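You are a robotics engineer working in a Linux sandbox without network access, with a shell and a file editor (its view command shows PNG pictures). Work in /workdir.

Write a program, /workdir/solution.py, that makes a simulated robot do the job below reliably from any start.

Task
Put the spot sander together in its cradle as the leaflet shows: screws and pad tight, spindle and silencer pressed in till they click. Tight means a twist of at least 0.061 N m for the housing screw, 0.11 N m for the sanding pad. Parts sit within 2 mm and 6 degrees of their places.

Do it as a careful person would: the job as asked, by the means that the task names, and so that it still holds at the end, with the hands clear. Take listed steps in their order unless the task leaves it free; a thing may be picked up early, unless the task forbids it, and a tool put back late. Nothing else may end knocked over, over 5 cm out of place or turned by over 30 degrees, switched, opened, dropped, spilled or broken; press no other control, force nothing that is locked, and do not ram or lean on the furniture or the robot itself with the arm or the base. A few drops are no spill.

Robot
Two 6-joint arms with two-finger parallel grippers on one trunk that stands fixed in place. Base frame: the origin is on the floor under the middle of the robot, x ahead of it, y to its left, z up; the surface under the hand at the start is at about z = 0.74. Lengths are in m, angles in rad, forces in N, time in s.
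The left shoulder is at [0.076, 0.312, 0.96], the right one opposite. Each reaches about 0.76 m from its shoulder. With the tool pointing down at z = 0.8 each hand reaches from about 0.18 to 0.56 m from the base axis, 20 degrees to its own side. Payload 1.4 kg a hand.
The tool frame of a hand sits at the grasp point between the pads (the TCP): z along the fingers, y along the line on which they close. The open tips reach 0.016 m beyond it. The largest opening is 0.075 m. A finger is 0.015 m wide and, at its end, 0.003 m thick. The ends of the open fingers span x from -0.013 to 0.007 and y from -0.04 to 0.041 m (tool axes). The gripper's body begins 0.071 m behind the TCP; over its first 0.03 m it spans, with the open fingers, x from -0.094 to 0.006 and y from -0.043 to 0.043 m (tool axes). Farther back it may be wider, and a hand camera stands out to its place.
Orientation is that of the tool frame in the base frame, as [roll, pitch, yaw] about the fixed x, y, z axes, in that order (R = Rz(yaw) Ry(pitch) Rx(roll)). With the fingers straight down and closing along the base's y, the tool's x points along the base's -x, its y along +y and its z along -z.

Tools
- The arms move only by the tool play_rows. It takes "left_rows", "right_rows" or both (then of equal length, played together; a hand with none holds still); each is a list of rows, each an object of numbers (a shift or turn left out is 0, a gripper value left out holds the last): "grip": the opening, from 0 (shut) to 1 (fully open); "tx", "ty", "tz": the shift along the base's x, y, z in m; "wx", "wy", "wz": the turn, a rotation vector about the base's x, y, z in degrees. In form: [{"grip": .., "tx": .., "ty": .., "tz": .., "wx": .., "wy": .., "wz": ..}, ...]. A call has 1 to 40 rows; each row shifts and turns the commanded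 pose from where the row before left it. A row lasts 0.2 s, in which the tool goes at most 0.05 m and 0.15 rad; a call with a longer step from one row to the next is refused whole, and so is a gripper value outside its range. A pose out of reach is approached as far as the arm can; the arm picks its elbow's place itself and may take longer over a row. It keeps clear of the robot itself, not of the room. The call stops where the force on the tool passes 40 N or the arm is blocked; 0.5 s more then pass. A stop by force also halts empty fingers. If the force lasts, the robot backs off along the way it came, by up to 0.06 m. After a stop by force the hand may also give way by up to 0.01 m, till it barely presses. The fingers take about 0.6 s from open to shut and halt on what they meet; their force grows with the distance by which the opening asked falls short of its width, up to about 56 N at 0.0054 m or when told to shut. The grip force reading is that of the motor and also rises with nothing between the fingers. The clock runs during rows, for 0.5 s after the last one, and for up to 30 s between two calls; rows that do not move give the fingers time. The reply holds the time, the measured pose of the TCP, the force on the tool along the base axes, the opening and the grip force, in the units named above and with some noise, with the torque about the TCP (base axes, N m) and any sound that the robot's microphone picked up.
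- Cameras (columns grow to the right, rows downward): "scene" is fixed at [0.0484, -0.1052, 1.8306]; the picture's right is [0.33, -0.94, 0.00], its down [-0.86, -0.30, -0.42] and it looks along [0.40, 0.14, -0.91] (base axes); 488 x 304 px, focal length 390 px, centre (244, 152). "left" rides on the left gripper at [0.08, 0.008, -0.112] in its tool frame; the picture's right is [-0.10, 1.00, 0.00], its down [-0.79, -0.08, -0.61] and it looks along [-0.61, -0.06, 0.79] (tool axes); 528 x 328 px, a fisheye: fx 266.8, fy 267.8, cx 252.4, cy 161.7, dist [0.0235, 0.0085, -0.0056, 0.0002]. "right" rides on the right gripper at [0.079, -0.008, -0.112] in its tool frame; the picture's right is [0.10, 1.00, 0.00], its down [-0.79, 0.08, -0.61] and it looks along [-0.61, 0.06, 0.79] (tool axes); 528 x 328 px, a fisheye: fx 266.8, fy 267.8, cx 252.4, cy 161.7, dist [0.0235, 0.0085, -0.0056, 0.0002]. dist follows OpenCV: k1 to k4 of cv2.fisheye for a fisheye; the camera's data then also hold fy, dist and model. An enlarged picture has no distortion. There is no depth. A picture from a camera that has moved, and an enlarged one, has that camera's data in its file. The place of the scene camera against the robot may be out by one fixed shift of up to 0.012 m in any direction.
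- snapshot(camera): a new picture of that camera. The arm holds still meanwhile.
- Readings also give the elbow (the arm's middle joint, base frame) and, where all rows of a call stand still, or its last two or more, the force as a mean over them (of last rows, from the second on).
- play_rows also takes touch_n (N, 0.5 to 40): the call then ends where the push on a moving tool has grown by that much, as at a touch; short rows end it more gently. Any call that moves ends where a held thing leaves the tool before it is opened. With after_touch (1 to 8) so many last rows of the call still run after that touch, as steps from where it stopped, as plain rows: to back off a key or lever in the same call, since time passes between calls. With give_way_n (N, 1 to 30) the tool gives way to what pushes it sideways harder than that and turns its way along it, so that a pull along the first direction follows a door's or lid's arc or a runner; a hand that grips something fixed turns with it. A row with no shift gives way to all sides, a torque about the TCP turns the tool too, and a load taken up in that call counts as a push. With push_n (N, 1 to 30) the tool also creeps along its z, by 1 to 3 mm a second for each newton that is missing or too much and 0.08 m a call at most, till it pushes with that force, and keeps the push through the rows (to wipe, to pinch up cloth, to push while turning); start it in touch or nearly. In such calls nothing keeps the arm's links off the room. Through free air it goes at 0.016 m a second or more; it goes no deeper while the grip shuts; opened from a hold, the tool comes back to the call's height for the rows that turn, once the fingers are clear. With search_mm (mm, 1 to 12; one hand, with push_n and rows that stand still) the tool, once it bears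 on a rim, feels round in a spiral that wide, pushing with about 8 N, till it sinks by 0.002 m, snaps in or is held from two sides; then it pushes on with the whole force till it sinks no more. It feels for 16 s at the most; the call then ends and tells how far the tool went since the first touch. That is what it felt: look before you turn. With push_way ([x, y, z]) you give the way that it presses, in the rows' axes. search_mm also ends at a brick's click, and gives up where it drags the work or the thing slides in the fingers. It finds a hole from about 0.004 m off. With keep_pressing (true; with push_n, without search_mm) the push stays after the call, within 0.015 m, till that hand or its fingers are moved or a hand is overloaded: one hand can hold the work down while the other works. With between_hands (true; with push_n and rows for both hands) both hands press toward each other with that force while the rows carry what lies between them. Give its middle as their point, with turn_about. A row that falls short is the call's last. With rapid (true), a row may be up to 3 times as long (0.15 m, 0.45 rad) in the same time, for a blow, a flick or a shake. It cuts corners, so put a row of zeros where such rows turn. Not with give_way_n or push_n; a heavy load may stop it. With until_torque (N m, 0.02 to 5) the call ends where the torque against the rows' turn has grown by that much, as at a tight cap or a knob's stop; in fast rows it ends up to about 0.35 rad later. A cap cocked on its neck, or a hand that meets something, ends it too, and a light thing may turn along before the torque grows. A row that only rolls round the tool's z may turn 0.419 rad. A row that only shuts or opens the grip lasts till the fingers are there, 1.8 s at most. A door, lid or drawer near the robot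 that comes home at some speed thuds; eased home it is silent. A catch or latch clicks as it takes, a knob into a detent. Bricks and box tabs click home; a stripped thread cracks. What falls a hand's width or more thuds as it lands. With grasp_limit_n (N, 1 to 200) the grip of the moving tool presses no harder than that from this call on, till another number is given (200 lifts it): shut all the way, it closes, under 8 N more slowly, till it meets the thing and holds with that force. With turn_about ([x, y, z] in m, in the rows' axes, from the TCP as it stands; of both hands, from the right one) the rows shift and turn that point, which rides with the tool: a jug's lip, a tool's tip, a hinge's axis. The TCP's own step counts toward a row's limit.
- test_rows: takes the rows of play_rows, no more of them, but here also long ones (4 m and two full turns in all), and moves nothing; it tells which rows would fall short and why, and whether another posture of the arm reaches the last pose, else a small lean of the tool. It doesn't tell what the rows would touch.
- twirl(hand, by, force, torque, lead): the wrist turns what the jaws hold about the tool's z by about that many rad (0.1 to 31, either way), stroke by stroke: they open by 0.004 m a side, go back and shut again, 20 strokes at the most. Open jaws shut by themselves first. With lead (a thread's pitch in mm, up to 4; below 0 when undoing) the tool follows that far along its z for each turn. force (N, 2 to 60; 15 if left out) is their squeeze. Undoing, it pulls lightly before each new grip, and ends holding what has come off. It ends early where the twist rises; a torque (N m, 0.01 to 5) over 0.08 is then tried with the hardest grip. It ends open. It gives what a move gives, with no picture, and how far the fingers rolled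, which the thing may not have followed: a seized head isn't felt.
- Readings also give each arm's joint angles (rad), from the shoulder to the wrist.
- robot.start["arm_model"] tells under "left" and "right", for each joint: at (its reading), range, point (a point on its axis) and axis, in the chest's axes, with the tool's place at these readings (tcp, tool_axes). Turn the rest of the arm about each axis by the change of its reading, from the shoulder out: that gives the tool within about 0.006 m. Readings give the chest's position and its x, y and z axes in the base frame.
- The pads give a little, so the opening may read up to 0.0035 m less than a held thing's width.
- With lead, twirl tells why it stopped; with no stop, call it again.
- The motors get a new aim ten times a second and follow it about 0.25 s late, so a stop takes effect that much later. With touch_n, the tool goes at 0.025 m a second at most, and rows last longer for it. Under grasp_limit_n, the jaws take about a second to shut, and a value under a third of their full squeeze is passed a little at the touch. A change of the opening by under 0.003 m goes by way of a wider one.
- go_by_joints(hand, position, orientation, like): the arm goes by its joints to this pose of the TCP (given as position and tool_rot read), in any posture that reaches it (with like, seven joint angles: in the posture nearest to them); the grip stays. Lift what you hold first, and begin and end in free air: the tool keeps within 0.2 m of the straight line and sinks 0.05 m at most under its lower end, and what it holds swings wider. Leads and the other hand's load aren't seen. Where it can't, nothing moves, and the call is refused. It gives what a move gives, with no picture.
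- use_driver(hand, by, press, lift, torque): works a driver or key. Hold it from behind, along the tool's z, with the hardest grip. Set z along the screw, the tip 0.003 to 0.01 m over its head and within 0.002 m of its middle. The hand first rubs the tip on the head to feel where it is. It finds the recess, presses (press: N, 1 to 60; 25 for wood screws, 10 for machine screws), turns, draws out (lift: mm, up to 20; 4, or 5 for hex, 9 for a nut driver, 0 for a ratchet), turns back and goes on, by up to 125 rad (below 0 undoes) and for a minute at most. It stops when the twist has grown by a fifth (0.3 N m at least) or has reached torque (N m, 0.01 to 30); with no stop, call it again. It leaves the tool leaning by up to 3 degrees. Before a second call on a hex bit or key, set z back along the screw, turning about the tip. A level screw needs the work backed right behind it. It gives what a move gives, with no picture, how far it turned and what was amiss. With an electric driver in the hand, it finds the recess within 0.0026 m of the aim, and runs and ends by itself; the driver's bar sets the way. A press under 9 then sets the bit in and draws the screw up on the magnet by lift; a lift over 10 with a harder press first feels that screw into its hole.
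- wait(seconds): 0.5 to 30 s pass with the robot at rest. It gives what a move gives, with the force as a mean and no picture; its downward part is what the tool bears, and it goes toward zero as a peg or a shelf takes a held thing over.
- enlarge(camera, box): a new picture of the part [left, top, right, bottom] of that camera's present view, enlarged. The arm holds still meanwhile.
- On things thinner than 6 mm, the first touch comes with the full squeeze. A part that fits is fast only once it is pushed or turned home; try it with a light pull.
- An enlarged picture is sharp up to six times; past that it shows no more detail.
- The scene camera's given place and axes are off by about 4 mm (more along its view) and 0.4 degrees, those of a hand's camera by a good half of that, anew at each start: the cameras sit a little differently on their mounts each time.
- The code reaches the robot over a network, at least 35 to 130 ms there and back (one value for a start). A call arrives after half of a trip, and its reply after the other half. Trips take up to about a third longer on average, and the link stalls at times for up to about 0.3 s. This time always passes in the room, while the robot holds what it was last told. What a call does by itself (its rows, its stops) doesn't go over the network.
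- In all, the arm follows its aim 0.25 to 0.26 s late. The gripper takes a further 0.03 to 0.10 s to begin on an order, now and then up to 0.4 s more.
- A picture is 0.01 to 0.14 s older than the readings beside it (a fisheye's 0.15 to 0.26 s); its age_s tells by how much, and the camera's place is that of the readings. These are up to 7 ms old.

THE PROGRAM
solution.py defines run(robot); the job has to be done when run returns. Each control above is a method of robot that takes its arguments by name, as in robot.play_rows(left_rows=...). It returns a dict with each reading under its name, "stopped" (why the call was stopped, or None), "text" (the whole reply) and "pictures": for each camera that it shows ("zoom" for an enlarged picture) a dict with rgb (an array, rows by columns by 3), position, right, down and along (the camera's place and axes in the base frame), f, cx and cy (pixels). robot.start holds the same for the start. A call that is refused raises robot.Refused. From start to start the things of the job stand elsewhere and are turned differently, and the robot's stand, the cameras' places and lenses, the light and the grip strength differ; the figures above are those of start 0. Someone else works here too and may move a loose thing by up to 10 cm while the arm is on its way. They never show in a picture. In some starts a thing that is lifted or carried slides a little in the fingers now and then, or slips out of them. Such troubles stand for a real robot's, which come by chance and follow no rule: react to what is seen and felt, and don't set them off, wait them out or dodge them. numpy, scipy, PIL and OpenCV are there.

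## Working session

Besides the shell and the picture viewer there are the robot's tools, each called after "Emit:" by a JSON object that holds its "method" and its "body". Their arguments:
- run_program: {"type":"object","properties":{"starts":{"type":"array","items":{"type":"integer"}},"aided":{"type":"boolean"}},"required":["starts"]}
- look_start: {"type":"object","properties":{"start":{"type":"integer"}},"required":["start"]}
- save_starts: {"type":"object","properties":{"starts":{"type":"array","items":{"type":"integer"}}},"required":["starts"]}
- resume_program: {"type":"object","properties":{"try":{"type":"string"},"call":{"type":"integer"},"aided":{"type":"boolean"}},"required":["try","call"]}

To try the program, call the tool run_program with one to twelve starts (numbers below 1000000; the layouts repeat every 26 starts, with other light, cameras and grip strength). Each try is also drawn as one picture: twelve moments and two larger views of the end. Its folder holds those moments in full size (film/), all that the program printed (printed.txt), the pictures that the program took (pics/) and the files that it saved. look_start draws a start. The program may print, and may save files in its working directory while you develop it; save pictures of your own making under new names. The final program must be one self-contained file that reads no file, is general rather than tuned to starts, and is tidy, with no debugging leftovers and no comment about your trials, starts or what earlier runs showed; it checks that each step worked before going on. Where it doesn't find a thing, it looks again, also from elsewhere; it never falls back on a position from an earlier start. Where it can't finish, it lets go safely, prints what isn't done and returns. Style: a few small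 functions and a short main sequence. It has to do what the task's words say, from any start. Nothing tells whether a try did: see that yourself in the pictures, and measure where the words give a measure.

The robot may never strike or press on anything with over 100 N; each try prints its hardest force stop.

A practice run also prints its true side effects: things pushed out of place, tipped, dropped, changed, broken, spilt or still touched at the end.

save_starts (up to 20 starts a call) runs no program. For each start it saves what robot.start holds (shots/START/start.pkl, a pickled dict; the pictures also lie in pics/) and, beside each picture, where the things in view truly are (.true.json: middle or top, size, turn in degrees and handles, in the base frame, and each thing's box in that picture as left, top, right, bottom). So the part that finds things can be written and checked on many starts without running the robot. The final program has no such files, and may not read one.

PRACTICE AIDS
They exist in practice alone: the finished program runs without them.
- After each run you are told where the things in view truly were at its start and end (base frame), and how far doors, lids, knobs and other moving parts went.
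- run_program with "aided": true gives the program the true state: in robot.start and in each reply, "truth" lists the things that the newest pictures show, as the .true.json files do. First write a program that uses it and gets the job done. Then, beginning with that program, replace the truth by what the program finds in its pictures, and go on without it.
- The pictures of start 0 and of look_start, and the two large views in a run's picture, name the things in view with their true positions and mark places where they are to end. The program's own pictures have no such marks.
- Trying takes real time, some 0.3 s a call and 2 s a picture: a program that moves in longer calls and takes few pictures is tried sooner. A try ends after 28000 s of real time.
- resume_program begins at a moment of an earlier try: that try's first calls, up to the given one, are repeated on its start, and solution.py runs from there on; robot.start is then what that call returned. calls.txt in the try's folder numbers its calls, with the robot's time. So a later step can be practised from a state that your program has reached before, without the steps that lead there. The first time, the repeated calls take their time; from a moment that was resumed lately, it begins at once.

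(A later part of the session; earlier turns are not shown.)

Emit:
{"method": "run_program", "body": {"starts": [0,1,4,8,9,10,3,6,19], "aided": true}}

```text
start 0: the program ran to its end; ended at 135 s after 87 calls; force stops 0; side effects: motor housing is still touched; picture: runs/018_start0/film.png
truly, at the start (base frame, m): ball bearing middle [0.324, 0.17, 0.744], turned 142.0 degrees; ball bearing middle [0.562, -0.151, 0.744], turned -36.0 degrees; bronze end plate middle [0.512, 0.108, 0.744], turned -149.0 degrees; slotted rotor middle [0.586, 0.084, 0.751], turned -70.0 degrees; motor cylinder middle [0.67, 0.258, 0.75], turned -108.0 degrees; grey end plate middle [0.382, -0.239, 0.744], turned 5.0 degrees; motor housing middle [0.578, -0.467, 0.768], turned 14.0 degrees; housing screw middle [0.485, -0.19, 0.777], turned -90.0 degrees; housing screw middle [0.485, -0.222, 0.777], turned -90.0 degrees; housing screw middle [0.485, -0.254, 0.777], turned -90.0 degrees; sander spindle middle [0.351, -0.112, 0.754], turned 113.0 degrees; exhaust silencer middle [0.485, -0.292, 0.79], turned -90.0 degrees; sanding pad middle [0.59, -0.235, 0.789], turned -90.0 degrees; tee handle hex key middle [0.589, -0.333, 0.806], turned -90.0 degrees
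truly, at the end (base frame, m): ball bearing middle [0.324, 0.17, 0.744], turned 142.0 degrees; ball bearing middle [0.562, -0.151, 0.744], turned -36.0 degrees; bronze end plate middle [0.512, 0.108, 0.744], turned -149.0 degrees; slotted rotor middle [0.586, 0.084, 0.751], turned -70.0 degrees; motor cylinder middle [0.67, 0.258, 0.75], turned -108.0 degrees; grey end plate middle [0.382, -0.239, 0.744], turned 5.0 degrees; motor housing middle [0.58, -0.466, 0.768], turned 14.0 degrees; housing screw middle [0.485, -0.19, 0.777], turned -90.0 degrees; housing screw middle [0.485, -0.222, 0.777], turned -90.0 degrees; housing screw middle [0.485, -0.254, 0.777], turned -90.0 degrees; sander spindle middle [0.351, -0.112, 0.754], turned 113.0 degrees; exhaust silencer middle [0.51, -0.056, 0.783], turned -62.0 degrees; sanding pad middle [0.59, -0.235, 0.789], turned -90.0 degrees; tee handle hex key middle [0.591, -0.333, 0.806], turned -90.0 degrees

start 1: the program ran to its end; ended at 32 s after 20 calls; force stops 0; side effects: none; picture: runs/018_start1/film.png
truly, at the start (base frame, m): ball bearing middle [0.318, -0.036, 0.744], turned 178.0 degrees; ball bearing middle [0.61, -0.177, 0.744], turned 131.0 degrees; bronze end plate middle [0.44, 0.127, 0.744], turned -71.0 degrees; slotted rotor middle [0.542, 0.079, 0.751], turned 165.0 degrees; motor cylinder middle [0.382, 0.037, 0.75], turned 103.0 degrees; grey end plate middle [0.334, -0.308, 0.744], turned -66.0 degrees; motor housing middle [0.386, -0.437, 0.768], turned -148.0 degrees; housing screw middle [0.485, -0.24, 0.777], turned -90.0 degrees; housing screw middle [0.485, -0.272, 0.777], turned -90.0 degrees; housing screw middle [0.485, -0.304, 0.777], turned -90.0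 degrees; sander spindle middle [0.404, -0.309, 0.754], turned 175.0 degrees; exhaust silencer middle [0.485, -0.342, 0.79], turned -90.0 degrees; sanding pad middle [0.59, -0.285, 0.789], turned -90.0 degrees; tee handle hex key middle [0.589, -0.383, 0.806], turned -90.0 degrees
truly, at the end (base frame, m): ball bearing middle [0.318, -0.036, 0.744], turned 178.0 degrees; ball bearing middle [0.61, -0.177, 0.744], turned 131.0 degrees; bronze end plate middle [0.44, 0.127, 0.744], turned -71.0 degrees; slotted rotor middle [0.542, 0.079, 0.751], turned 165.0 degrees; motor cylinder middle [0.382, 0.037, 0.75], turned 103.0 degrees; grey end plate middle [0.334, -0.308, 0.744], turned -66.0 degrees; motor housing middle [0.398, -0.527, 0.768], turned -146.0 degrees; housing screw middle [0.485, -0.24, 0.777], turned -90.0 degrees; housing screw middle [0.485, -0.272, 0.777], turned -90.0 degrees; housing screw middle [0.485, -0.304, 0.777], turned -90.0 degrees; sander spindle middle [0.404, -0.309, 0.754], turned 175.0 degrees; exhaust silencer middle [0.485, -0.342, 0.79], turned -90.0 degrees; sanding pad middle [0.59, -0.285, 0.789], turned -90.0 degrees; tee handle hex key middle [0.589, -0.383, 0.806], turned -90.0 degrees; sander head middle [0.51, -0.079, 0.782], turned -90.0 degrees

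start 4: the program ran to its end; ended at 117 s after 74 calls; force stops 0; side effects: motor screw is still touched; picture: runs/018_start4/film.png
truly, at the start (base frame, m): ball bearing middle [0.536, 0.105, 0.744], turned 90.0 degrees; ball bearing middle [0.615, -0.147, 0.744], turned 71.0 degrees; bronze end plate middle [0.343, 0.104, 0.744], turned 23.0 degrees; slotted rotor middle [0.46, 0.093, 0.751], turned 133.0 degrees; motor cylinder middle [0.477, 0.306, 0.75], turned -176.0 degrees; rotor vane middle [0.57, 0.268, 0.757], turned 0.0 degrees; rotor vane middle [0.57, 0.234, 0.757], turned 0.0 degrees; grey end plate middle [0.419, -0.081, 0.744], turned 70.0 degrees; motor housing middle [0.374, -0.444, 0.768], turned 82.0 degrees; housing screw middle [0.485, -0.24, 0.777], turned -90.0 degrees; housing screw middle [0.485, -0.272, 0.777], turned -90.0 degrees; housing screw middle [0.485, -0.304, 0.777], turned -90.0 degrees; sander spindle middle [0.375, -0.253, 0.754], turned 107.0 degrees; exhaust silencer middle [0.485, -0.342, 0.79], turned -90.0 degrees; sanding pad middle [0.59, -0.285, 0.789], turned -90.0 degrees; sander head middle [0.51, -0.079, 0.782], turned -90.0 degrees
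truly, at the end (base frame, m): ball bearing middle [0.536, 0.105, 0.744], turned 90.0 degrees; ball bearing middle [0.615, -0.147, 0.744], turned 71.0 degrees; bronze end plate middle [0.343, 0.104, 0.744], turned 23.0 degrees; slotted rotor middle [0.46, 0.093, 0.751], turned 133.0 degrees; motor cylinder middle [0.477, 0.306, 0.75], turned -176.0 degrees; rotor vane middle [0.57, 0.268, 0.757], turned 0.0 degrees; rotor vane middle [0.57, 0.2, 0.757], turned 0.0 degrees; rotor vane middle [0.57, 0.166, 0.757], turned 0.0 degrees; rotor vane middle [0.57, 0.132, 0.757], turned 0.0 degrees; grey end plate middle [0.419, -0.081, 0.744], turned 70.0 degrees; motor housing middle [0.519, -0.014, 0.823], turned -87.0 degrees; housing screw middle [0.519, 0.018, 0.838], turned -17.0 degrees; housing screw middle [0.485, -0.272, 0.777], turned -90.0 degrees; housing screw middle [0.485, -0.304, 0.777], turned -90.0 degrees; sander spindle middle [0.375, -0.253, 0.754], turned 107.0 degrees; exhaust silencer middle [0.485, -0.342, 0.79], turned -90.0 degrees

start 8: the program ran to its end; ended at 381 s after 265 calls; force stops 0; side effects: none; picture: runs/018_start8/film.png
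truly, at the start (base frame, m): ball bearing middle [0.434, -0.051, 0.744], turned -56.0 degrees; ball bearing middle [0.342, -0.291, 0.744], turned 107.0 degrees; bronze end plate middle [0.408, 0.309, 0.744], turned 25.0 degrees; slotted rotor middle [0.609, 0.131, 0.751], turned -14.0 degrees; motor cylinder middle [0.508, 0.127, 0.75], turned -174.0 degrees; grey end plate middle [0.373, -0.154, 0.744], turned -114.0 degrees; motor housing middle [0.349, -0.379, 0.768], turned 16.0 degrees; housing screw middle [0.485, -0.24, 0.777], turned -90.0 degrees; housing screw middle [0.485, -0.272, 0.777], turned -90.0 degrees; housing screw middle [0.485, -0.304, 0.777], turned -90.0 degrees; sander spindle middle [0.411, -0.252, 0.754], turned 22.0 degrees; exhaust silencer middle [0.485, -0.342, 0.79], turned -90.0 degrees; sanding pad middle [0.59, -0.285, 0.789], turned -90.0 degrees; sander head middle [0.51, -0.079, 0.782], turned -90.0 degrees; tee handle hex key middle [0.589, -0.383, 0.806], turned -90.0 degrees
truly, at the end (base frame, m): ball bearing middle [0.434, -0.051, 0.744], turned -56.0 degrees; ball bearing middle [0.342, -0.291, 0.744], turned 107.0 degrees; bronze end plate middle [0.51, -0.04, 0.782], turned -90.0 degrees; slotted rotor middle [0.509, -0.04, 0.795], turned 57.0 degrees; motor cylinder middle [0.509, -0.039, 0.796], turned -91.0 degrees; rotor vane middle [0.501, -0.029, 0.796], turned -53.0 degrees; rotor vane middle [0.524, -0.044, 0.796], turned -22.0 degrees; rotor vane middle [0.51, -0.056, 0.796], turned 84.0 degrees; rotor vane middle [0.516, -0.029, 0.796], turned 52.0 degrees; rotor vane middle [0.495, -0.045, 0.796], turned 15.0 degrees; grey end plate middle [0.373, -0.154, 0.744], turned -114.0 degrees; motor housing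 middle [0.349, -0.379, 0.768], turned 16.0 degrees; housing screw middle [0.485, -0.24, 0.777], turned -90.0 degrees; housing screw middle [0.485, -0.272, 0.777], turned -90.0 degrees; housing screw middle [0.485, -0.304, 0.777], turned -90.0 degrees; sander spindle middle [0.411, -0.252, 0.754], turned 22.0 degrees

start 9: the program ran to its end; ended at 110 s after 71 calls; force stops 0; side effects: motor head is still touched; motor rear plate is still touched; picture: runs/018_start9/film.png
truly, at the start (base frame, m): ball bearing middle [0.408, 0.203, 0.744], turned -178.0 degrees; ball bearing middle [0.572, -0.145, 0.744], turned 132.0 degrees; bronze end plate middle [0.701, 0.368, 0.744], turned 59.0 degrees; slotted rotor middle [0.459, 0.349, 0.751], turned 163.0 degrees; motor cylinder middle [0.49, 0.234, 0.75], turned 162.0 degrees; rotor vane middle [0.57, 0.318, 0.757], turned 0.0 degrees; grey end plate middle [0.414, 0.097, 0.744], turned -132.0 degrees; motor housing middle [0.38, -0.409, 0.768], turned 13.0 degrees; housing screw middle [0.485, -0.19, 0.777], turned -90.0 degrees; housing screw middle [0.485, -0.222, 0.777], turned -90.0 degrees; housing screw middle [0.485, -0.254, 0.777], turned -90.0 degrees; sander spindle middle [0.424, -0.149, 0.754], turned -79.0 degrees; exhaust silencer middle [0.485, -0.292, 0.79], turned -90.0 degrees; sanding pad middle [0.59, -0.235, 0.789], turned -90.0 degrees; tee handle hex key middle [0.589, -0.333, 0.806], turned -90.0 degrees
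truly, at the end (base frame, m): ball bearing middle [0.408, 0.203, 0.744], turned -178.0 degrees; ball bearing middle [0.572, -0.145, 0.744], turned 132.0 degrees; bronze end plate middle [0.511, 0.001, 0.787], turned -92.0 degrees; slotted rotor middle [0.459, 0.349, 0.751], turned 163.0 degrees; motor cylinder middle [0.49, 0.234, 0.75], turned 162.0 degrees; rotor vane middle [0.57, 0.318, 0.757], turned 0.0 degrees; rotor vane middle [0.57, 0.284, 0.757], turned 0.0 degrees; rotor vane middle [0.57, 0.25, 0.757], turned 0.0 degrees; rotor vane middle [0.57, 0.216, 0.757], turned 0.0 degrees; grey end plate middle [0.414, 0.097, 0.744], turned -132.0 degrees; motor housing middle [0.38, -0.409, 0.768], turned 13.0 degrees; housing screw middle [0.485, -0.19, 0.777], turned -90.0 degrees; housing screw middle [0.485, -0.222, 0.777], turned -90.0 degrees; housing screw middle [0.485, -0.254, 0.777], turned -90.0 degrees; sander spindle middle [0.424, -0.149, 0.754], turned -79.0 degrees; exhaust silencer middle [0.485, -0.292, 0.79], turned -90.0 degrees

start 10: the program ran to its end; ended at 176 s after 131 calls; force stops 0; side effects: motor cylinder is still touched; motor vane is still touched; picture: runs/018_start10/film.png
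truly, at the start (base frame, m): ball bearing middle [0.442, 0.221, 0.744], turned -161.0 degrees; ball bearing middle [0.451, 0.112, 0.744], turned -165.0 degrees; bronze end plate middle [0.451, 0.295, 0.744], turned 17.0 degrees; slotted rotor middle [0.483, 0.37, 0.751], turned -119.0 degrees; motor cylinder middle [0.363, 0.126, 0.75], turned -137.0 degrees; rotor vane middle [0.57, 0.318, 0.757], turned 0.0 degrees; rotor vane middle [0.57, 0.284, 0.757], turned 0.0 degrees; rotor vane middle [0.57, 0.25, 0.757], turned 0.0 degrees; grey end plate middle [0.356, -0.314, 0.744], turned -139.0 degrees; motor housing middle [0.542, -0.43, 0.768], turned -9.0 degrees; housing screw middle [0.485, -0.19, 0.777], turned -90.0 degrees; housing screw middle [0.485, -0.222, 0.777], turned -90.0 degrees; housing screw middle [0.485, -0.254, 0.777], turned -90.0 degrees; sander spindle middle [0.382, -0.16, 0.754], turned 99.0 degrees; exhaust silencer middle [0.485, -0.292, 0.79], turned -90.0 degrees; sanding pad middle [0.59, -0.235, 0.789], turned -90.0 degrees
truly, at the end (base frame, m): ball bearing middle [0.442, 0.221, 0.744], turned -161.0 degrees; ball bearing middle [0.451, 0.112, 0.744], turned -165.0 degrees; bronze end plate middle [0.51, 0.01, 0.782], turned -90.0 degrees; slotted rotor middle [0.51, 0.01, 0.795], turned -161.0 degrees; motor cylinder middle [0.51, 0.01, 0.796], turned -89.0 degrees; rotor vane middle [0.57, 0.318, 0.757], turned 0.0 degrees; rotor vane middle [0.57, 0.284, 0.757], turned 0.0 degrees; rotor vane middle [0.57, 0.25, 0.757], turned 0.0 degrees; rotor vane middle [0.57, 0.216, 0.757], turned 0.0 degrees; rotor vane middle [0.503, 0.019, 0.808], turned -53.0 degrees; grey end plate middle [0.356, -0.314, 0.744], turned -139.0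 degrees; motor housing middle [0.542, -0.43, 0.768], turned -9.0 degrees; housing screw middle [0.485, -0.19, 0.777], turned -90.0 degrees; housing screw middle [0.485, -0.222, 0.777], turned -90.0 degrees; housing screw middle [0.485, -0.254, 0.777], turned -90.0 degrees; sander spindle middle [0.382, -0.16, 0.754], turned 99.0 degrees

start 3: the program ran to its end; ended at 75 s after 51 calls; force stops 0; side effects: motor head is still touched; motor bearing is still touched; picture: runs/018_start3/film.png
truly, at the start (base frame, m): ball bearing middle [0.4, 0.205, 0.744], turned -166.0 degrees; ball bearing middle [0.564, -0.148, 0.744], turned 95.0 degrees; bronze end plate middle [0.616, 0.037, 0.744], turned -45.0 degrees; slotted rotor middle [0.666, 0.262, 0.751], turned 34.0 degrees; motor cylinder middle [0.397, 0.04, 0.75], turned 126.0 degrees; grey end plate middle [0.346, -0.063, 0.744], turned 153.0 degrees; motor housing middle [0.404, -0.375, 0.768], turned -102.0 degrees; housing screw middle [0.485, -0.19, 0.777], turned -90.0 degrees; housing screw middle [0.485, -0.222, 0.777], turned -90.0 degrees; housing screw middle [0.485, -0.254, 0.777], turned -90.0 degrees; sander spindle middle [0.375, -0.206, 0.754], turned -162.0 degrees; exhaust silencer middle [0.485, -0.292, 0.79], turned -90.0 degrees; sanding pad middle [0.59, -0.235, 0.789], turned -90.0 degrees; tee handle hex key middle [0.589, -0.333, 0.806], turned -90.0 degrees
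truly, at the end (base frame, m): ball bearing middle [0.511, 0.009, 0.781], turned -170.0 degrees; ball bearing middle [0.564, -0.148, 0.744], turned 95.0 degrees; bronze end plate middle [0.616, 0.037, 0.744], turned -45.0 degrees; slotted rotor middle [0.666, 0.262, 0.751], turned 34.0 degrees; motor cylinder middle [0.397, 0.04, 0.75], turned 126.0 degrees; rotor vane middle [0.57, 0.284, 0.757], turned 0.0 degrees; rotor vane middle [0.57, 0.25, 0.757], turned 0.0 degrees; rotor vane middle [0.57, 0.216, 0.757], turned 0.0 degrees; rotor vane middle [0.57, 0.182, 0.757], turned 0.0 degrees; grey end plate middle [0.346, -0.063, 0.744], turned 153.0 degrees; motor housing middle [0.404, -0.375, 0.768], turned -102.0 degrees; housing screw middle [0.485, -0.19, 0.777], turned -90.0 degrees; housing screw middle [0.485, -0.222, 0.777], turned -90.0 degrees; housing screw middle [0.485, -0.254, 0.777], turned -90.0 degrees; sander spindle middle [0.375, -0.206, 0.754], turned -162.0 degrees; exhaust silencer middle [0.485, -0.292, 0.79], turned -90.0 degrees

start 6: the program ran to its end; ended at 34 s after 20 calls; force stops 0; side effects: none; picture: runs/018_start6/film.png
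truly, at the start (base frame, m): ball bearing middle [0.307, -0.05, 0.744], turned 9.0 degrees; ball bearing middle [0.369, 0.117, 0.744], turned 178.0 degrees; bronze end plate middle [0.62, 0.051, 0.744], turned 0.0 degrees; slotted rotor middle [0.599, -0.164, 0.751], turned 111.0 degrees; motor cylinder middle [0.445, 0.167, 0.75], turned 27.0 degrees; grey end plate middle [0.399, -0.277, 0.744], turned 62.0 degrees; motor housing middle [0.381, -0.534, 0.768], turned -76.0 degrees; housing screw middle [0.485, -0.29, 0.777], turned -90.0 degrees; housing screw middle [0.485, -0.322, 0.777], turned -90.0 degrees; housing screw middle [0.485, -0.354, 0.777], turned -90.0 degrees; sander spindle middle [0.322, -0.427, 0.754], turned -42.0 degrees; exhaust silencer middle [0.485, -0.392, 0.79], turned -90.0 degrees; sanding pad middle [0.59, -0.335, 0.789], turned -90.0 degrees; tee handle hex key middle [0.589, -0.433, 0.806], turned -90.0 degrees
truly, at the end (base frame, m): ball bearing middle [0.307, -0.05, 0.744], turned 9.0 degrees; ball bearing middle [0.369, 0.117, 0.744], turned 178.0 degrees; bronze end plate middle [0.62, 0.051, 0.744], turned 0.0 degrees; slotted rotor middle [0.599, -0.164, 0.751], turned 111.0 degrees; motor cylinder middle [0.445, 0.167, 0.75], turned 27.0 degrees; rotor vane middle [0.57, 0.184, 0.757], turned 0.0 degrees; rotor vane middle [0.57, 0.15, 0.757], turned 0.0 degrees; rotor vane middle [0.57, 0.116, 0.757], turned 0.0 degrees; rotor vane middle [0.57, 0.082, 0.757], turned 0.0 degrees; grey end plate middle [0.399, -0.277, 0.744], turned 62.0 degrees; motor housing middle [0.381, -0.534, 0.768], turned -76.0 degrees; housing screw middle [0.485, -0.29, 0.777], turned -90.0 degrees; housing screw middle [0.485, -0.322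, 0.777], turned -90.0 degrees; housing screw middle [0.485, -0.354, 0.777], turned -90.0 degrees; sander spindle middle [0.322, -0.427, 0.754], turned -42.0 degrees; exhaust silencer middle [0.485, -0.392, 0.79], turned -90.0 degrees

start 19: the program ran to its end; ended at 279 s after 199 calls; force stops 0; side effects: none; picture: runs/018_start19/film.png
truly, at the start (base frame, m): ball bearing middle [0.573, 0.178, 0.744], turned -4.0 degrees; ball bearing middle [0.281, -0.225, 0.744], turned 81.0 degrees; bronze end plate middle [0.4, 0.157, 0.744], turned -83.0 degrees; slotted rotor middle [0.278, -0.032, 0.751], turned 176.0 degrees; motor cylinder middle [0.47, 0.256, 0.75], turned -88.0 degrees; rotor vane middle [0.52, 0.168, 0.757], turned 0.0 degrees; rotor vane middle [0.52, 0.134, 0.757], turned 0.0 degrees; grey end plate middle [0.553, -0.237, 0.744], turned -87.0 degrees; motor housing middle [0.316, -0.517, 0.768], turned -25.0 degrees; housing screw middle [0.435, -0.34, 0.777], turned -90.0 degrees; housing screw middle [0.435, -0.372, 0.777], turned -90.0 degrees; housing screw middle [0.435, -0.404, 0.777], turned -90.0 degrees; sander spindle middle [0.312, -0.315, 0.754], turned -160.0 degrees; exhaust silencer middle [0.435, -0.442, 0.79], turned -90.0 degrees; sanding pad middle [0.54, -0.385, 0.789], turned -90.0 degrees; sander head middle [0.46, -0.179, 0.782], turned -90.0 degrees
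truly, at the end (base frame, m): ball bearing middle [0.459, -0.141, 0.813], turned 39.0 degrees; bronze end plate middle [0.459, -0.141, 0.782], turned -90.0 degrees; slotted rotor middle [0.46, -0.141, 0.795], turned 127.0 degrees; motor cylinder middle [0.459, -0.141, 0.796], turned -90.0 degrees; grey end plate middle [0.459, -0.141, 0.81], turned -89.0 degrees; motor housing middle [0.459, -0.141, 0.806], turned -89.0 degrees; housing screw middle [0.435, -0.34, 0.777], turned -90.0 degrees; housing screw middle [0.435, -0.372, 0.777], turned -90.0 degrees; housing screw middle [0.435, -0.404, 0.777], turned -90.0 degrees; sander spindle middle [0.312, -0.315, 0.754], turned -160.0 degrees; exhaust silencer middle [0.435, -0.442, 0.79], turned -90.0 degrees; sanding pad middle [0.54, -0.385, 0.789], turned -90.0 degrees; sander head middle [0.46, -0.18, 0.782], turned -89.0 degrees; tee handle hex key middle [0.539, -0.483, 0.806], turned -90.0 degrees
```

```bash
cd /workdir; for s in 0 1 4 6; do echo "=== $s"; cut -c1-230 runs/018_start$s/log.txt | tail -45; done
```

```text
=== 0
18 == saved setup real 48 sim 28.4
55 ##### silencer right ease 1.2 lean 12.0
57    in rack 0.87 [-0.1 -0.0 -0.0 0.0 -0.2 0.0] [-25.1 -298.3 -0.0 -0.0 -0.0 0.4]
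57    located [-0.2 1.7 -0.0 -0.0 -0.2 0.4]
61    width 13.4 in hand err [-0.5 0.0 -0.6 -0.0 0.0 -0.2]
63    see SILENCER 0.49 83 [0.7 -0.1 1.2 -0.1 -1.9 -0.0]
63    held 0.49 [-1.0 -0.1 -1.1 0.1 -1.9 0.0]
63    seat ease 0.86 heading 27.84 lean 10.1
67    miss out -0.86 across -1.53 z 0.5 [-0.05  0.49  0.  ] False [ 3.  8.  2. -4. -3.  0.]
69    miss out 0.42 across 0.25 z 2.0 [ 0.64 -0.19  0.06] True [  5.   1.  13. -10.  -8.   0.]
71    down 0.03 out -0.16 across 0.21 in by 2.7 [0.48 0.21 0.48]
72   ! heard: snap
73    home 0.03 out 0.11 across 0.08 height -0.0 [0.45 0.16 0.24]
75    clicked [0.0 0.1 0.2 0.3 0.4 0.2]
78    result 0.87 139 [0.1 0.0 -0.6 0.5 -0.7 0.0]
78    TRUE exhaust silencer [  0. -66.  43.] -62.0 0
78 == saved silencer real 185 sim 116.3
78 ##### housing left ease -inf lean -30.0
80    located [1.0 5.9 -0.0 -0.2 0.1 0.4]
87 Traceback (most recent call last):
  File "solution.py", line 1602, in run
    try: f(robot)
         ~^^^^^^^
  File "solution.py", line 1617, in run
    do(b,b.silencer);do(b,b.housing)
                     ~~^^^^^^^^^^^^^
  File "solution.py", line 1598, in do
    put_in(b,fetch(b,part));truths(b,part.name);save(b,part.name.split()[0])
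             ~~~~~^^^^^^^^
  File "solution.py", line 1302, in fetch
    pick(bench, arm, part, grasp)
    ~~~~^^^^^^^^^^^^^^^^^^^^^^^^^
  File "solution.py", line 1208, in pick
    raise Trouble(f'the fingers missed the {part.name}')
<run_path>.Trouble: the fingers missed the housing

87 END real 214 cpu 5 sim 135.0
=== 1
18 == saved setup real 48 sim 29.0
18 ##### housing right ease 1.13 lean 18.0
20    see HOUSING 0.06 361 [8.7 -11.2 3.6 -0.0 -0.1 -0.3]
20 Traceback (most recent call last):
  File "solution.py", line 1602, in run
    try: f(robot)
         ~^^^^^^^
  File "solution.py", line 1619, in run
    do(b,b.housing);s=b.screws[1 if st==1 else 0];do(b,s);screw_in(b,s,20,30,[(45,.08),(45,.12),(45,.12),(45,.2),(56,.3),(56,1),(56,1)])
    ~~^^^^^^^^^^^^^
  File "solution.py", line 1598, in do
    put_in(b,fetch(b,part));truths(b,part.name);save(b,part.name.split()[0])
             ~~~~~^^^^^^^^
  File "solution.py", line 1302, in fetch
    pick(bench, arm, part, grasp)
    ~~~~^^^^^^^^^^^^^^^^^^^^^^^^^
  File "solution.py", line 1200, in pick
    raise Trouble(f'the {part.name} is not where it was')
<run_path>.Trouble: the housing is not where it was

20 END real 53 cpu 2 sim 31.4
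=== 4
33    miss out -0.27 across -0.26 z 0.8 [-0.05  0.15  0.05] False [ -2. -19.  21. -15.   8.  -1.]
35    down 0.03 out -1.11 across 1.44 in by -1.5 [-0.24  0.44  0.21]
37    down 0 out 0.08 across 3.23 in by -1.0 [-0.05  0.67  0.07]
39    miss out -1.20 across 1.55 z -5.4 [-0.51  0.59  0.33] True [ -5. -13.   6.  -3.   5.  -0.]
41    miss out -0.70 across 0.06 z 1.3 [-0.51 -0.3   0.14] True [-4. -2. -2.  3. 11. -2.]
43    down 0.03 out 2.28 across 0.15 in by 6.5 [-0.39 -0.53  0.17]
45    home 0.03 out 0.59 across 0.42 height 0.5 [-0.58 -0.2   0.17]
48    result 0.89 337 [-0.0 -0.2 0.1 -0.2 0.0 0.1]
48    TRUE motor housing [ 0. -1. 66.] -90.0 0
48 == saved housing real 153 sim 79.2
48 ##### screw right ease 0.94 lean 24.0
50    in rack 0.92 [-0.0 0.0 -0.0 0.0 -0.1 0.0] [-24.6 -298.6 -0.0 -0.1 -0.0 0.3]
50    located [-0.3 1.4 -0.1 -0.0 -0.1 0.3]
54    width 6.8 in hand err [-1.1 -0.0 -1.3 0.0 -0.1 0.1]
56    held 0.79 [1.6 -1.0 3.6 0.8 -0.1 -0.5]
56    seat ease 0.82 heading 75.77 lean 23.72
60    miss out 1.33 across -0.43 z 5.4 [ 0.83 -0.69  0.02] False [-2.  9.  1. -4. -0. -1.]
62    miss out 0.63 across 0.29 z 2.8 [0.8  0.02 0.  ] True [ 3. -8. 10. -9. -7.  1.]
64    miss out 1.26 across -1.31 z 0.9 [ 0.87 -0.16 -0.09] False [ 2. -3. -7.  5. -6. -1.]
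66    miss out 0.15 across 0.62 z -3.1 [ 0.4  -0.09  0.  ] False [-3. -4. -9.  5. -1. -2.]
68    miss out -0.00 across 1.39 z 1.0 [ 0.54 -0.02  0.44] True [-2. -5.  2. -5. -4. -2.]
70    miss out -1.92 across 2.42 z -6.6 [ 0.34  0.59 -0.14] True [-0. -2. -6.  3. -5. -3.]
72    down 0.03 out 0.21 across 2.58 in by 2.0 [ 0.78  0.26 -0.1 ]
74    see CRADLE 0.14 204 [4.3 -3.8 -1.7 -0.8 1.5 1.6]
74    see CRADLE 0.1 300 [-4.0 12.4 9.0 0.2 0.1 0.5]
74 b,s,20,30,[(45,.08),(45,.12),(45,.12),(45,.2),(56,.3),(56,1),(56,1)])
                                                  ~~^^^^^
  File "solution.py", line 1598, in do
    put_in(b,fetch(b,part));truths(b,part.name);save(b,part.name.split()[0])
    ~~~~~~^^^^^^^^^^^^^^^^^
  File "solution.py", line 1425, in put_in
    slide_home(bench, arm)
    ~~~~~~~~~~^^^^^^^^^^^^
  File "solution.py", line 1385, in slide_home
    miss = see_both(bench, arm)
  File "solution.py", line 1324, in see_both
    view = bench.sight(arm, (low + high) / 2, max(0.058, np.linalg.norm(high - low) * 0.55))
  File "solution.py", line 1129, in sight
    return self.sight_on(arm, self.sander(), p, radius, reach)
           ~~~~~~~~~~~~~^^^^^^^^^^^^^^^^^^^^^^^^^^^^^^^^^^^^^^
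  File "solution.py", line 1122, in sight_on
    raise Trouble(f'the {base.name} is out of sight')
<run_path>.Trouble: the cradle is out of sight

74 END real 250 cpu 5 sim 117.2
=== 6
18 == saved setup real 45 sim 29.1
18 ##### bearing left ease 0.86 lean 36.0
20    see BEARING 0.03 303 [11.2 4.9 12.3 -0.0 0.0 0.0]
20 Traceback (most recent call last):
  File "solution.py", line 1602, in run
    try: f(robot)
         ~^^^^^^^
  File "solution.py", line 1623, in run
    for p in(b.bearings[0],b.bronze,b.rotor,b.cylinder,b.grey,b.bearings[1],b.housing,b.spindle,b.pad): do(b,p)
                                                                                                        ~~^^^^^
  File "solution.py", line 1598, in do
    put_in(b,fetch(b,part));truths(b,part.name);save(b,part.name.split()[0])
             ~~~~~^^^^^^^^
  File "solution.py", line 1302, in fetch
    pick(bench, arm, part, grasp)
    ~~~~^^^^^^^^^^^^^^^^^^^^^^^^^
  File "solution.py", line 1200, in pick
    raise Trouble(f'the {part.name} is not where it was')
<run_path>.Trouble: the bearing is not where it was

20 END real 52 cpu 2 sim 33.7
```

```bash
cd /workdir; for s in 3 9 10; do echo "=== $s"; cut -c1-230 runs/018_start$s/log.txt | tail -42; done
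```

```text
=== 3
18 == saved setup real 44 sim 28.4
18 ##### bearing left ease 0.87 lean 36.0
20    located [7.0 -4.3 0.0 0.1 0.0 3.6]
23    width 26.8 in hand err [-0.8 0.0 -0.4 0.0 -0.2 0.0]
25    held 0.71 [0.1 0.1 0.3 -0.2 0.1 0.2]
25    seat ease 0.72 heading -15.95 lean 35.93
29    miss out -0.94 across -1.18 z 2.0 [ 0.09  0.28 -0.15] False [ -2.   5.   6. -13.  -1.  -1.]
31    miss out -0.25 across 0.65 z -2.6 [0.44 0.11 0.19] True [ 1.  2.  2. -4. -5.  0.]
33    miss out -0.69 across 0.55 z 1.1 [-0.06 -0.19  0.35] True [ 0.  5.  2. -4. -5. -1.]
35    miss out 0.23 across 0.65 z -0.4 [0.22 0.17 0.21] True [-0.  3.  5. -4. -2. -2.]
37    miss out -0.12 across 0.32 z -0.8 [ 0.02 -0.09 -0.15] True [-1.  6. -0.  1.  0. -4.]
39    down 0.03 out -1.42 across 0.11 in by 1.7 [ 0.17  0.11 -0.22]
41    home 0.03 out -2.24 across -0.13 height 1.3 [ 0.44  0.52 -0.42]
43    home 0 out -2.31 across -0.52 height 1.3 [ 0.56  0.73 -0.89]
45    home 0.03 out -2.28 across -0.51 height 1.3 [ 0.55  0.73 -0.93]
47    home 0 out -2.14 across -0.63 height 1.2 [ 0.24  0.75 -0.34]
49    home 0.03 out -2.12 across -0.63 height 1.2 [ 0.19  0.74 -0.35]
51    home 0 out -2.15 across -0.61 height 1.3 [ 0.36  0.79 -0.44]
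51 Traceback (most recent call last):
  File "solution.py", line 1602, in run
    try: f(robot)
         ~^^^^^^^
  File "solution.py", line 1623, in run
    for p in(b.bearings[0],b.bronze,b.rotor,b.cylinder,b.grey,b.bearings[1],b.housing,b.spindle,b.pad): do(b,p)
                                                                                                        ~~^^^^^
  File "solution.py", line 1598, in do
    put_in(b,fetch(b,part));truths(b,part.name);save(b,part.name.split()[0])
    ~~~~~~^^^^^^^^^^^^^^^^^
  File "solution.py", line 1425, in put_in
    slide_home(bench, arm)
    ~~~~~~~~~~^^^^^^^^^^^^
  File "solution.py", line 1391, in slide_home
    raise Trouble(f'the {arm.held.name} sticks')
<run_path>.Trouble: the bearing sticks

51 END real 139 cpu 4 sim 75.2
=== 9
25    held 0.53 [-1.7 0.2 -1.3 -0.0 0.2 -0.3]
25    seat ease 0.24 heading -99.94 lean 48.92
29    miss out 0.88 across -0.73 z -0.6 [ 0.46  0.01 -0.57] False [-4.  2. 13. -7.  1. -3.]
31    miss out -0.37 across 1.92 z -1.9 [ 0.57  0.17 -0.22] True [-2. 11.  5. -7. -4. -1.]
33    miss out -0.92 across 2.10 z -0.6 [ 0.27  0.08 -0.6 ] True [ -3.  10.   7. -10.   3.  -7.]
35    miss out -2.07 across 1.00 z -1.5 [-0.44  0.3  -0.58] True [-3. 10.  4. -3. 11. -7.]
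37    miss out 0.40 across -1.12 z 1.0 [-0.28  0.03 -0.64] False [-2.  8. 12. -5. 10. -5.]
39    miss out 0.52 across 0.13 z -0.3 [ 0.07  0.12 -0.54] True [ 0. 10. 10. -3.  1. -2.]
41    down 0.03 out -0.63 across 0.91 in by -0.6 [ 0.31  0.06 -0.88]
43    down 0 out 0.71 across 5.94 in by -0.6 [ 1.4  -1.21 -1.31]
45    miss out 0.72 across 2.54 z -0.1 [ 0.06 -0.53 -0.76] True [ -1.  11.   4.  -1.   2. -12.]
47    miss out -0.42 across 0.77 z 1.8 [-0.41 -0.08 -1.08] True [ -3.   3.  19. -16.  15. -15.]
49    miss out -1.04 across 0.69 z -2.1 [-0.46  0.34 -1.18] True [ -2.  -2.  22. -16.  19. -13.]
51    miss out -0.85 across -1.90 z 0.0 [-0.56  0.02 -1.13] False [ -1.  -1.  26. -18.  15.  -9.]
53    miss out -0.08 across 0.74 z 0.8 [ 0.02  0.17 -0.86] True [  1.   1.  28. -19.   4.  -0.]
55    miss out -0.21 across 1.04 z 0.5 [ 0.01  0.19 -0.44] True [  0.   0.  25. -15.   8.  -3.]
57    down 0.03 out -0.01 across 1.24 in by -0.5 [ 0.12  0.24 -0.62]
59    down 0 out -3.18 across 6.32 in by 3.4 [ 1.49  0.44 -0.23]
61    home 0.03 out -3.07 across 6.76 height 7.6 [1.36 0.09 0.01]
63    home 0 out -2.98 across 6.89 height 7.3 [ 2.35 -0.22  0.19]
65    home 0.03 out -3.02 across 7.01 height 7.0 [2.92 0.08 0.18]
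67    home 0 out -2.95 across 6.77 height 5.7 [ 6.48 -0.65  0.2 ]
69    home 0.03 out -2.97 across 6.57 height 5.2 [ 8.1  -1.16  0.07]
71    home 0 out -3.01 across 5.95 height 5.5 [ 8.07 -1.08 -0.45]
71 Traceback (most recent call last):
  File "solution.py", line 1602, in run
    try: f(robot)
         ~^^^^^^^
  File "solution.py", line 1621, in run
    for p in(b.bronze,b.rotor,b.cylinder,*b.vanes): do(b,p)
                                                    ~~^^^^^
  File "solution.py", line 1598, in do
    put_in(b,fetch(b,part));truths(b,part.name);save(b,part.name.split()[0])
    ~~~~~~^^^^^^^^^^^^^^^^^
  File "solution.py", line 1425, in put_in
    slide_home(bench, arm)
    ~~~~~~~~~~^^^^^^^^^^^^
  File "solution.py", line 1391, in slide_home
    raise Trouble(f'the {arm.held.name} sticks')
<run_path>.Trouble: the bronze plate sticks

71 END real 259 cpu 5 sim 110.1
=== 10
98 ##### vane left ease 0.86 lean 18.0
100    in rack 0.87 [-0.0 -0.0 -0.0 -0.0 -0.0 -0.2] [59.1 237.3 0.0 0.0 -0.0 -0.2]
100    located [-1.2 -2.8 -0.0 -0.0 -0.0 -0.4]
103    width 2.4 in hand err [-1.1 0.0 -2.3 0.0 -0.0 0.0]
105    held 0.82 [-0.6 0.1 -1.6 -0.0 -0.2 0.0]
105    seat ease 0.91 heading -53.4 lean 17.79
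109    miss out -0.43 across -1.51 z -0.1 [-0.23 -0.09 -0.18] False [-2.  8. -3.  1. -2. -0.]
111    miss out 0.31 across 0.56 z 1.5 [0.08 0.05 0.14] True [-1.  2. 12. -9. -7.  1.]
113    miss out -0.08 across 1.31 z -0.4 [-0.01 -0.07  0.26] True [-1.  3.  5. -4. -4.  1.]
115    miss out 0.49 across 0.73 z 1.0 [-0.12  0.06  0.08] True [-2.  2.  9. -7.  0. -1.]
117    miss out -0.50 across 0.20 z -0.1 [-0.23  0.26  0.08] True [-2.  3.  3. -3.  2. -3.]
119    down 0.03 out -0.25 across 0.00 in by 2.3 [-0.1   0.5   0.09]
121    see VANE 0.0 0 [-0.0 -0.0 0.0 0.0 0.0 0.0]
121    home 0.03 out -0.19 across 0.03 height 12.9 [-0.18  0.36  0.1 ]
123    see VANE 0.0 0 [0.0 -0.0 0.0 0.0 0.0 0.0]
123    home 0 out -0.57 across 0.36 height 12.7 [ 0.14  0.16 -0.62]
125    see VANE 0.0 0 [0.0 0.0 0.0 0.0 0.0 0.0]
125    home 0.03 out -0.62 across 0.37 height 12.6 [ 0.12  0.17 -0.54]
127    see VANE 0.0 0 [-0.0 0.0 0.0 0.0 0.0 0.0]
127    home 0 out -1.69 across 0.64 height 12.5 [ 0.42  0.44 -0.35]
129    see VANE 0.0 0 [0.0 0.0 0.0 0.0 0.0 0.0]
129    home 0.03 out -1.72 across 0.66 height 12.4 [ 0.45  0.49 -0.38]
131    see VANE 0.0 0 [-0.0 0.0 0.0 0.0 0.0 0.0]
131    home 0 out -2.01 across 0.70 height 12.3 [ 0.43  0.7  -0.73]
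131 Traceback (most recent call last):
  File "solution.py", line 1602, in run
    try: f(robot)
         ~^^^^^^^
  File "solution.py", line 1621, in run
    for p in(b.bronze,b.rotor,b.cylinder,*b.vanes): do(b,p)
                                                    ~~^^^^^
  File "solution.py", line 1598, in do
    put_in(b,fetch(b,part));truths(b,part.name);save(b,part.name.split()[0])
    ~~~~~~^^^^^^^^^^^^^^^^^
  File "solution.py", line 1425, in put_in
    slide_home(bench, arm)
    ~~~~~~~~~~^^^^^^^^^^^^
  File "solution.py", line 1391, in slide_home
    raise Trouble(f'the {arm.held.name} sticks')
<run_path>.Trouble: the vane sticks

131 END real 429 cpu 11 sim 176.2
```

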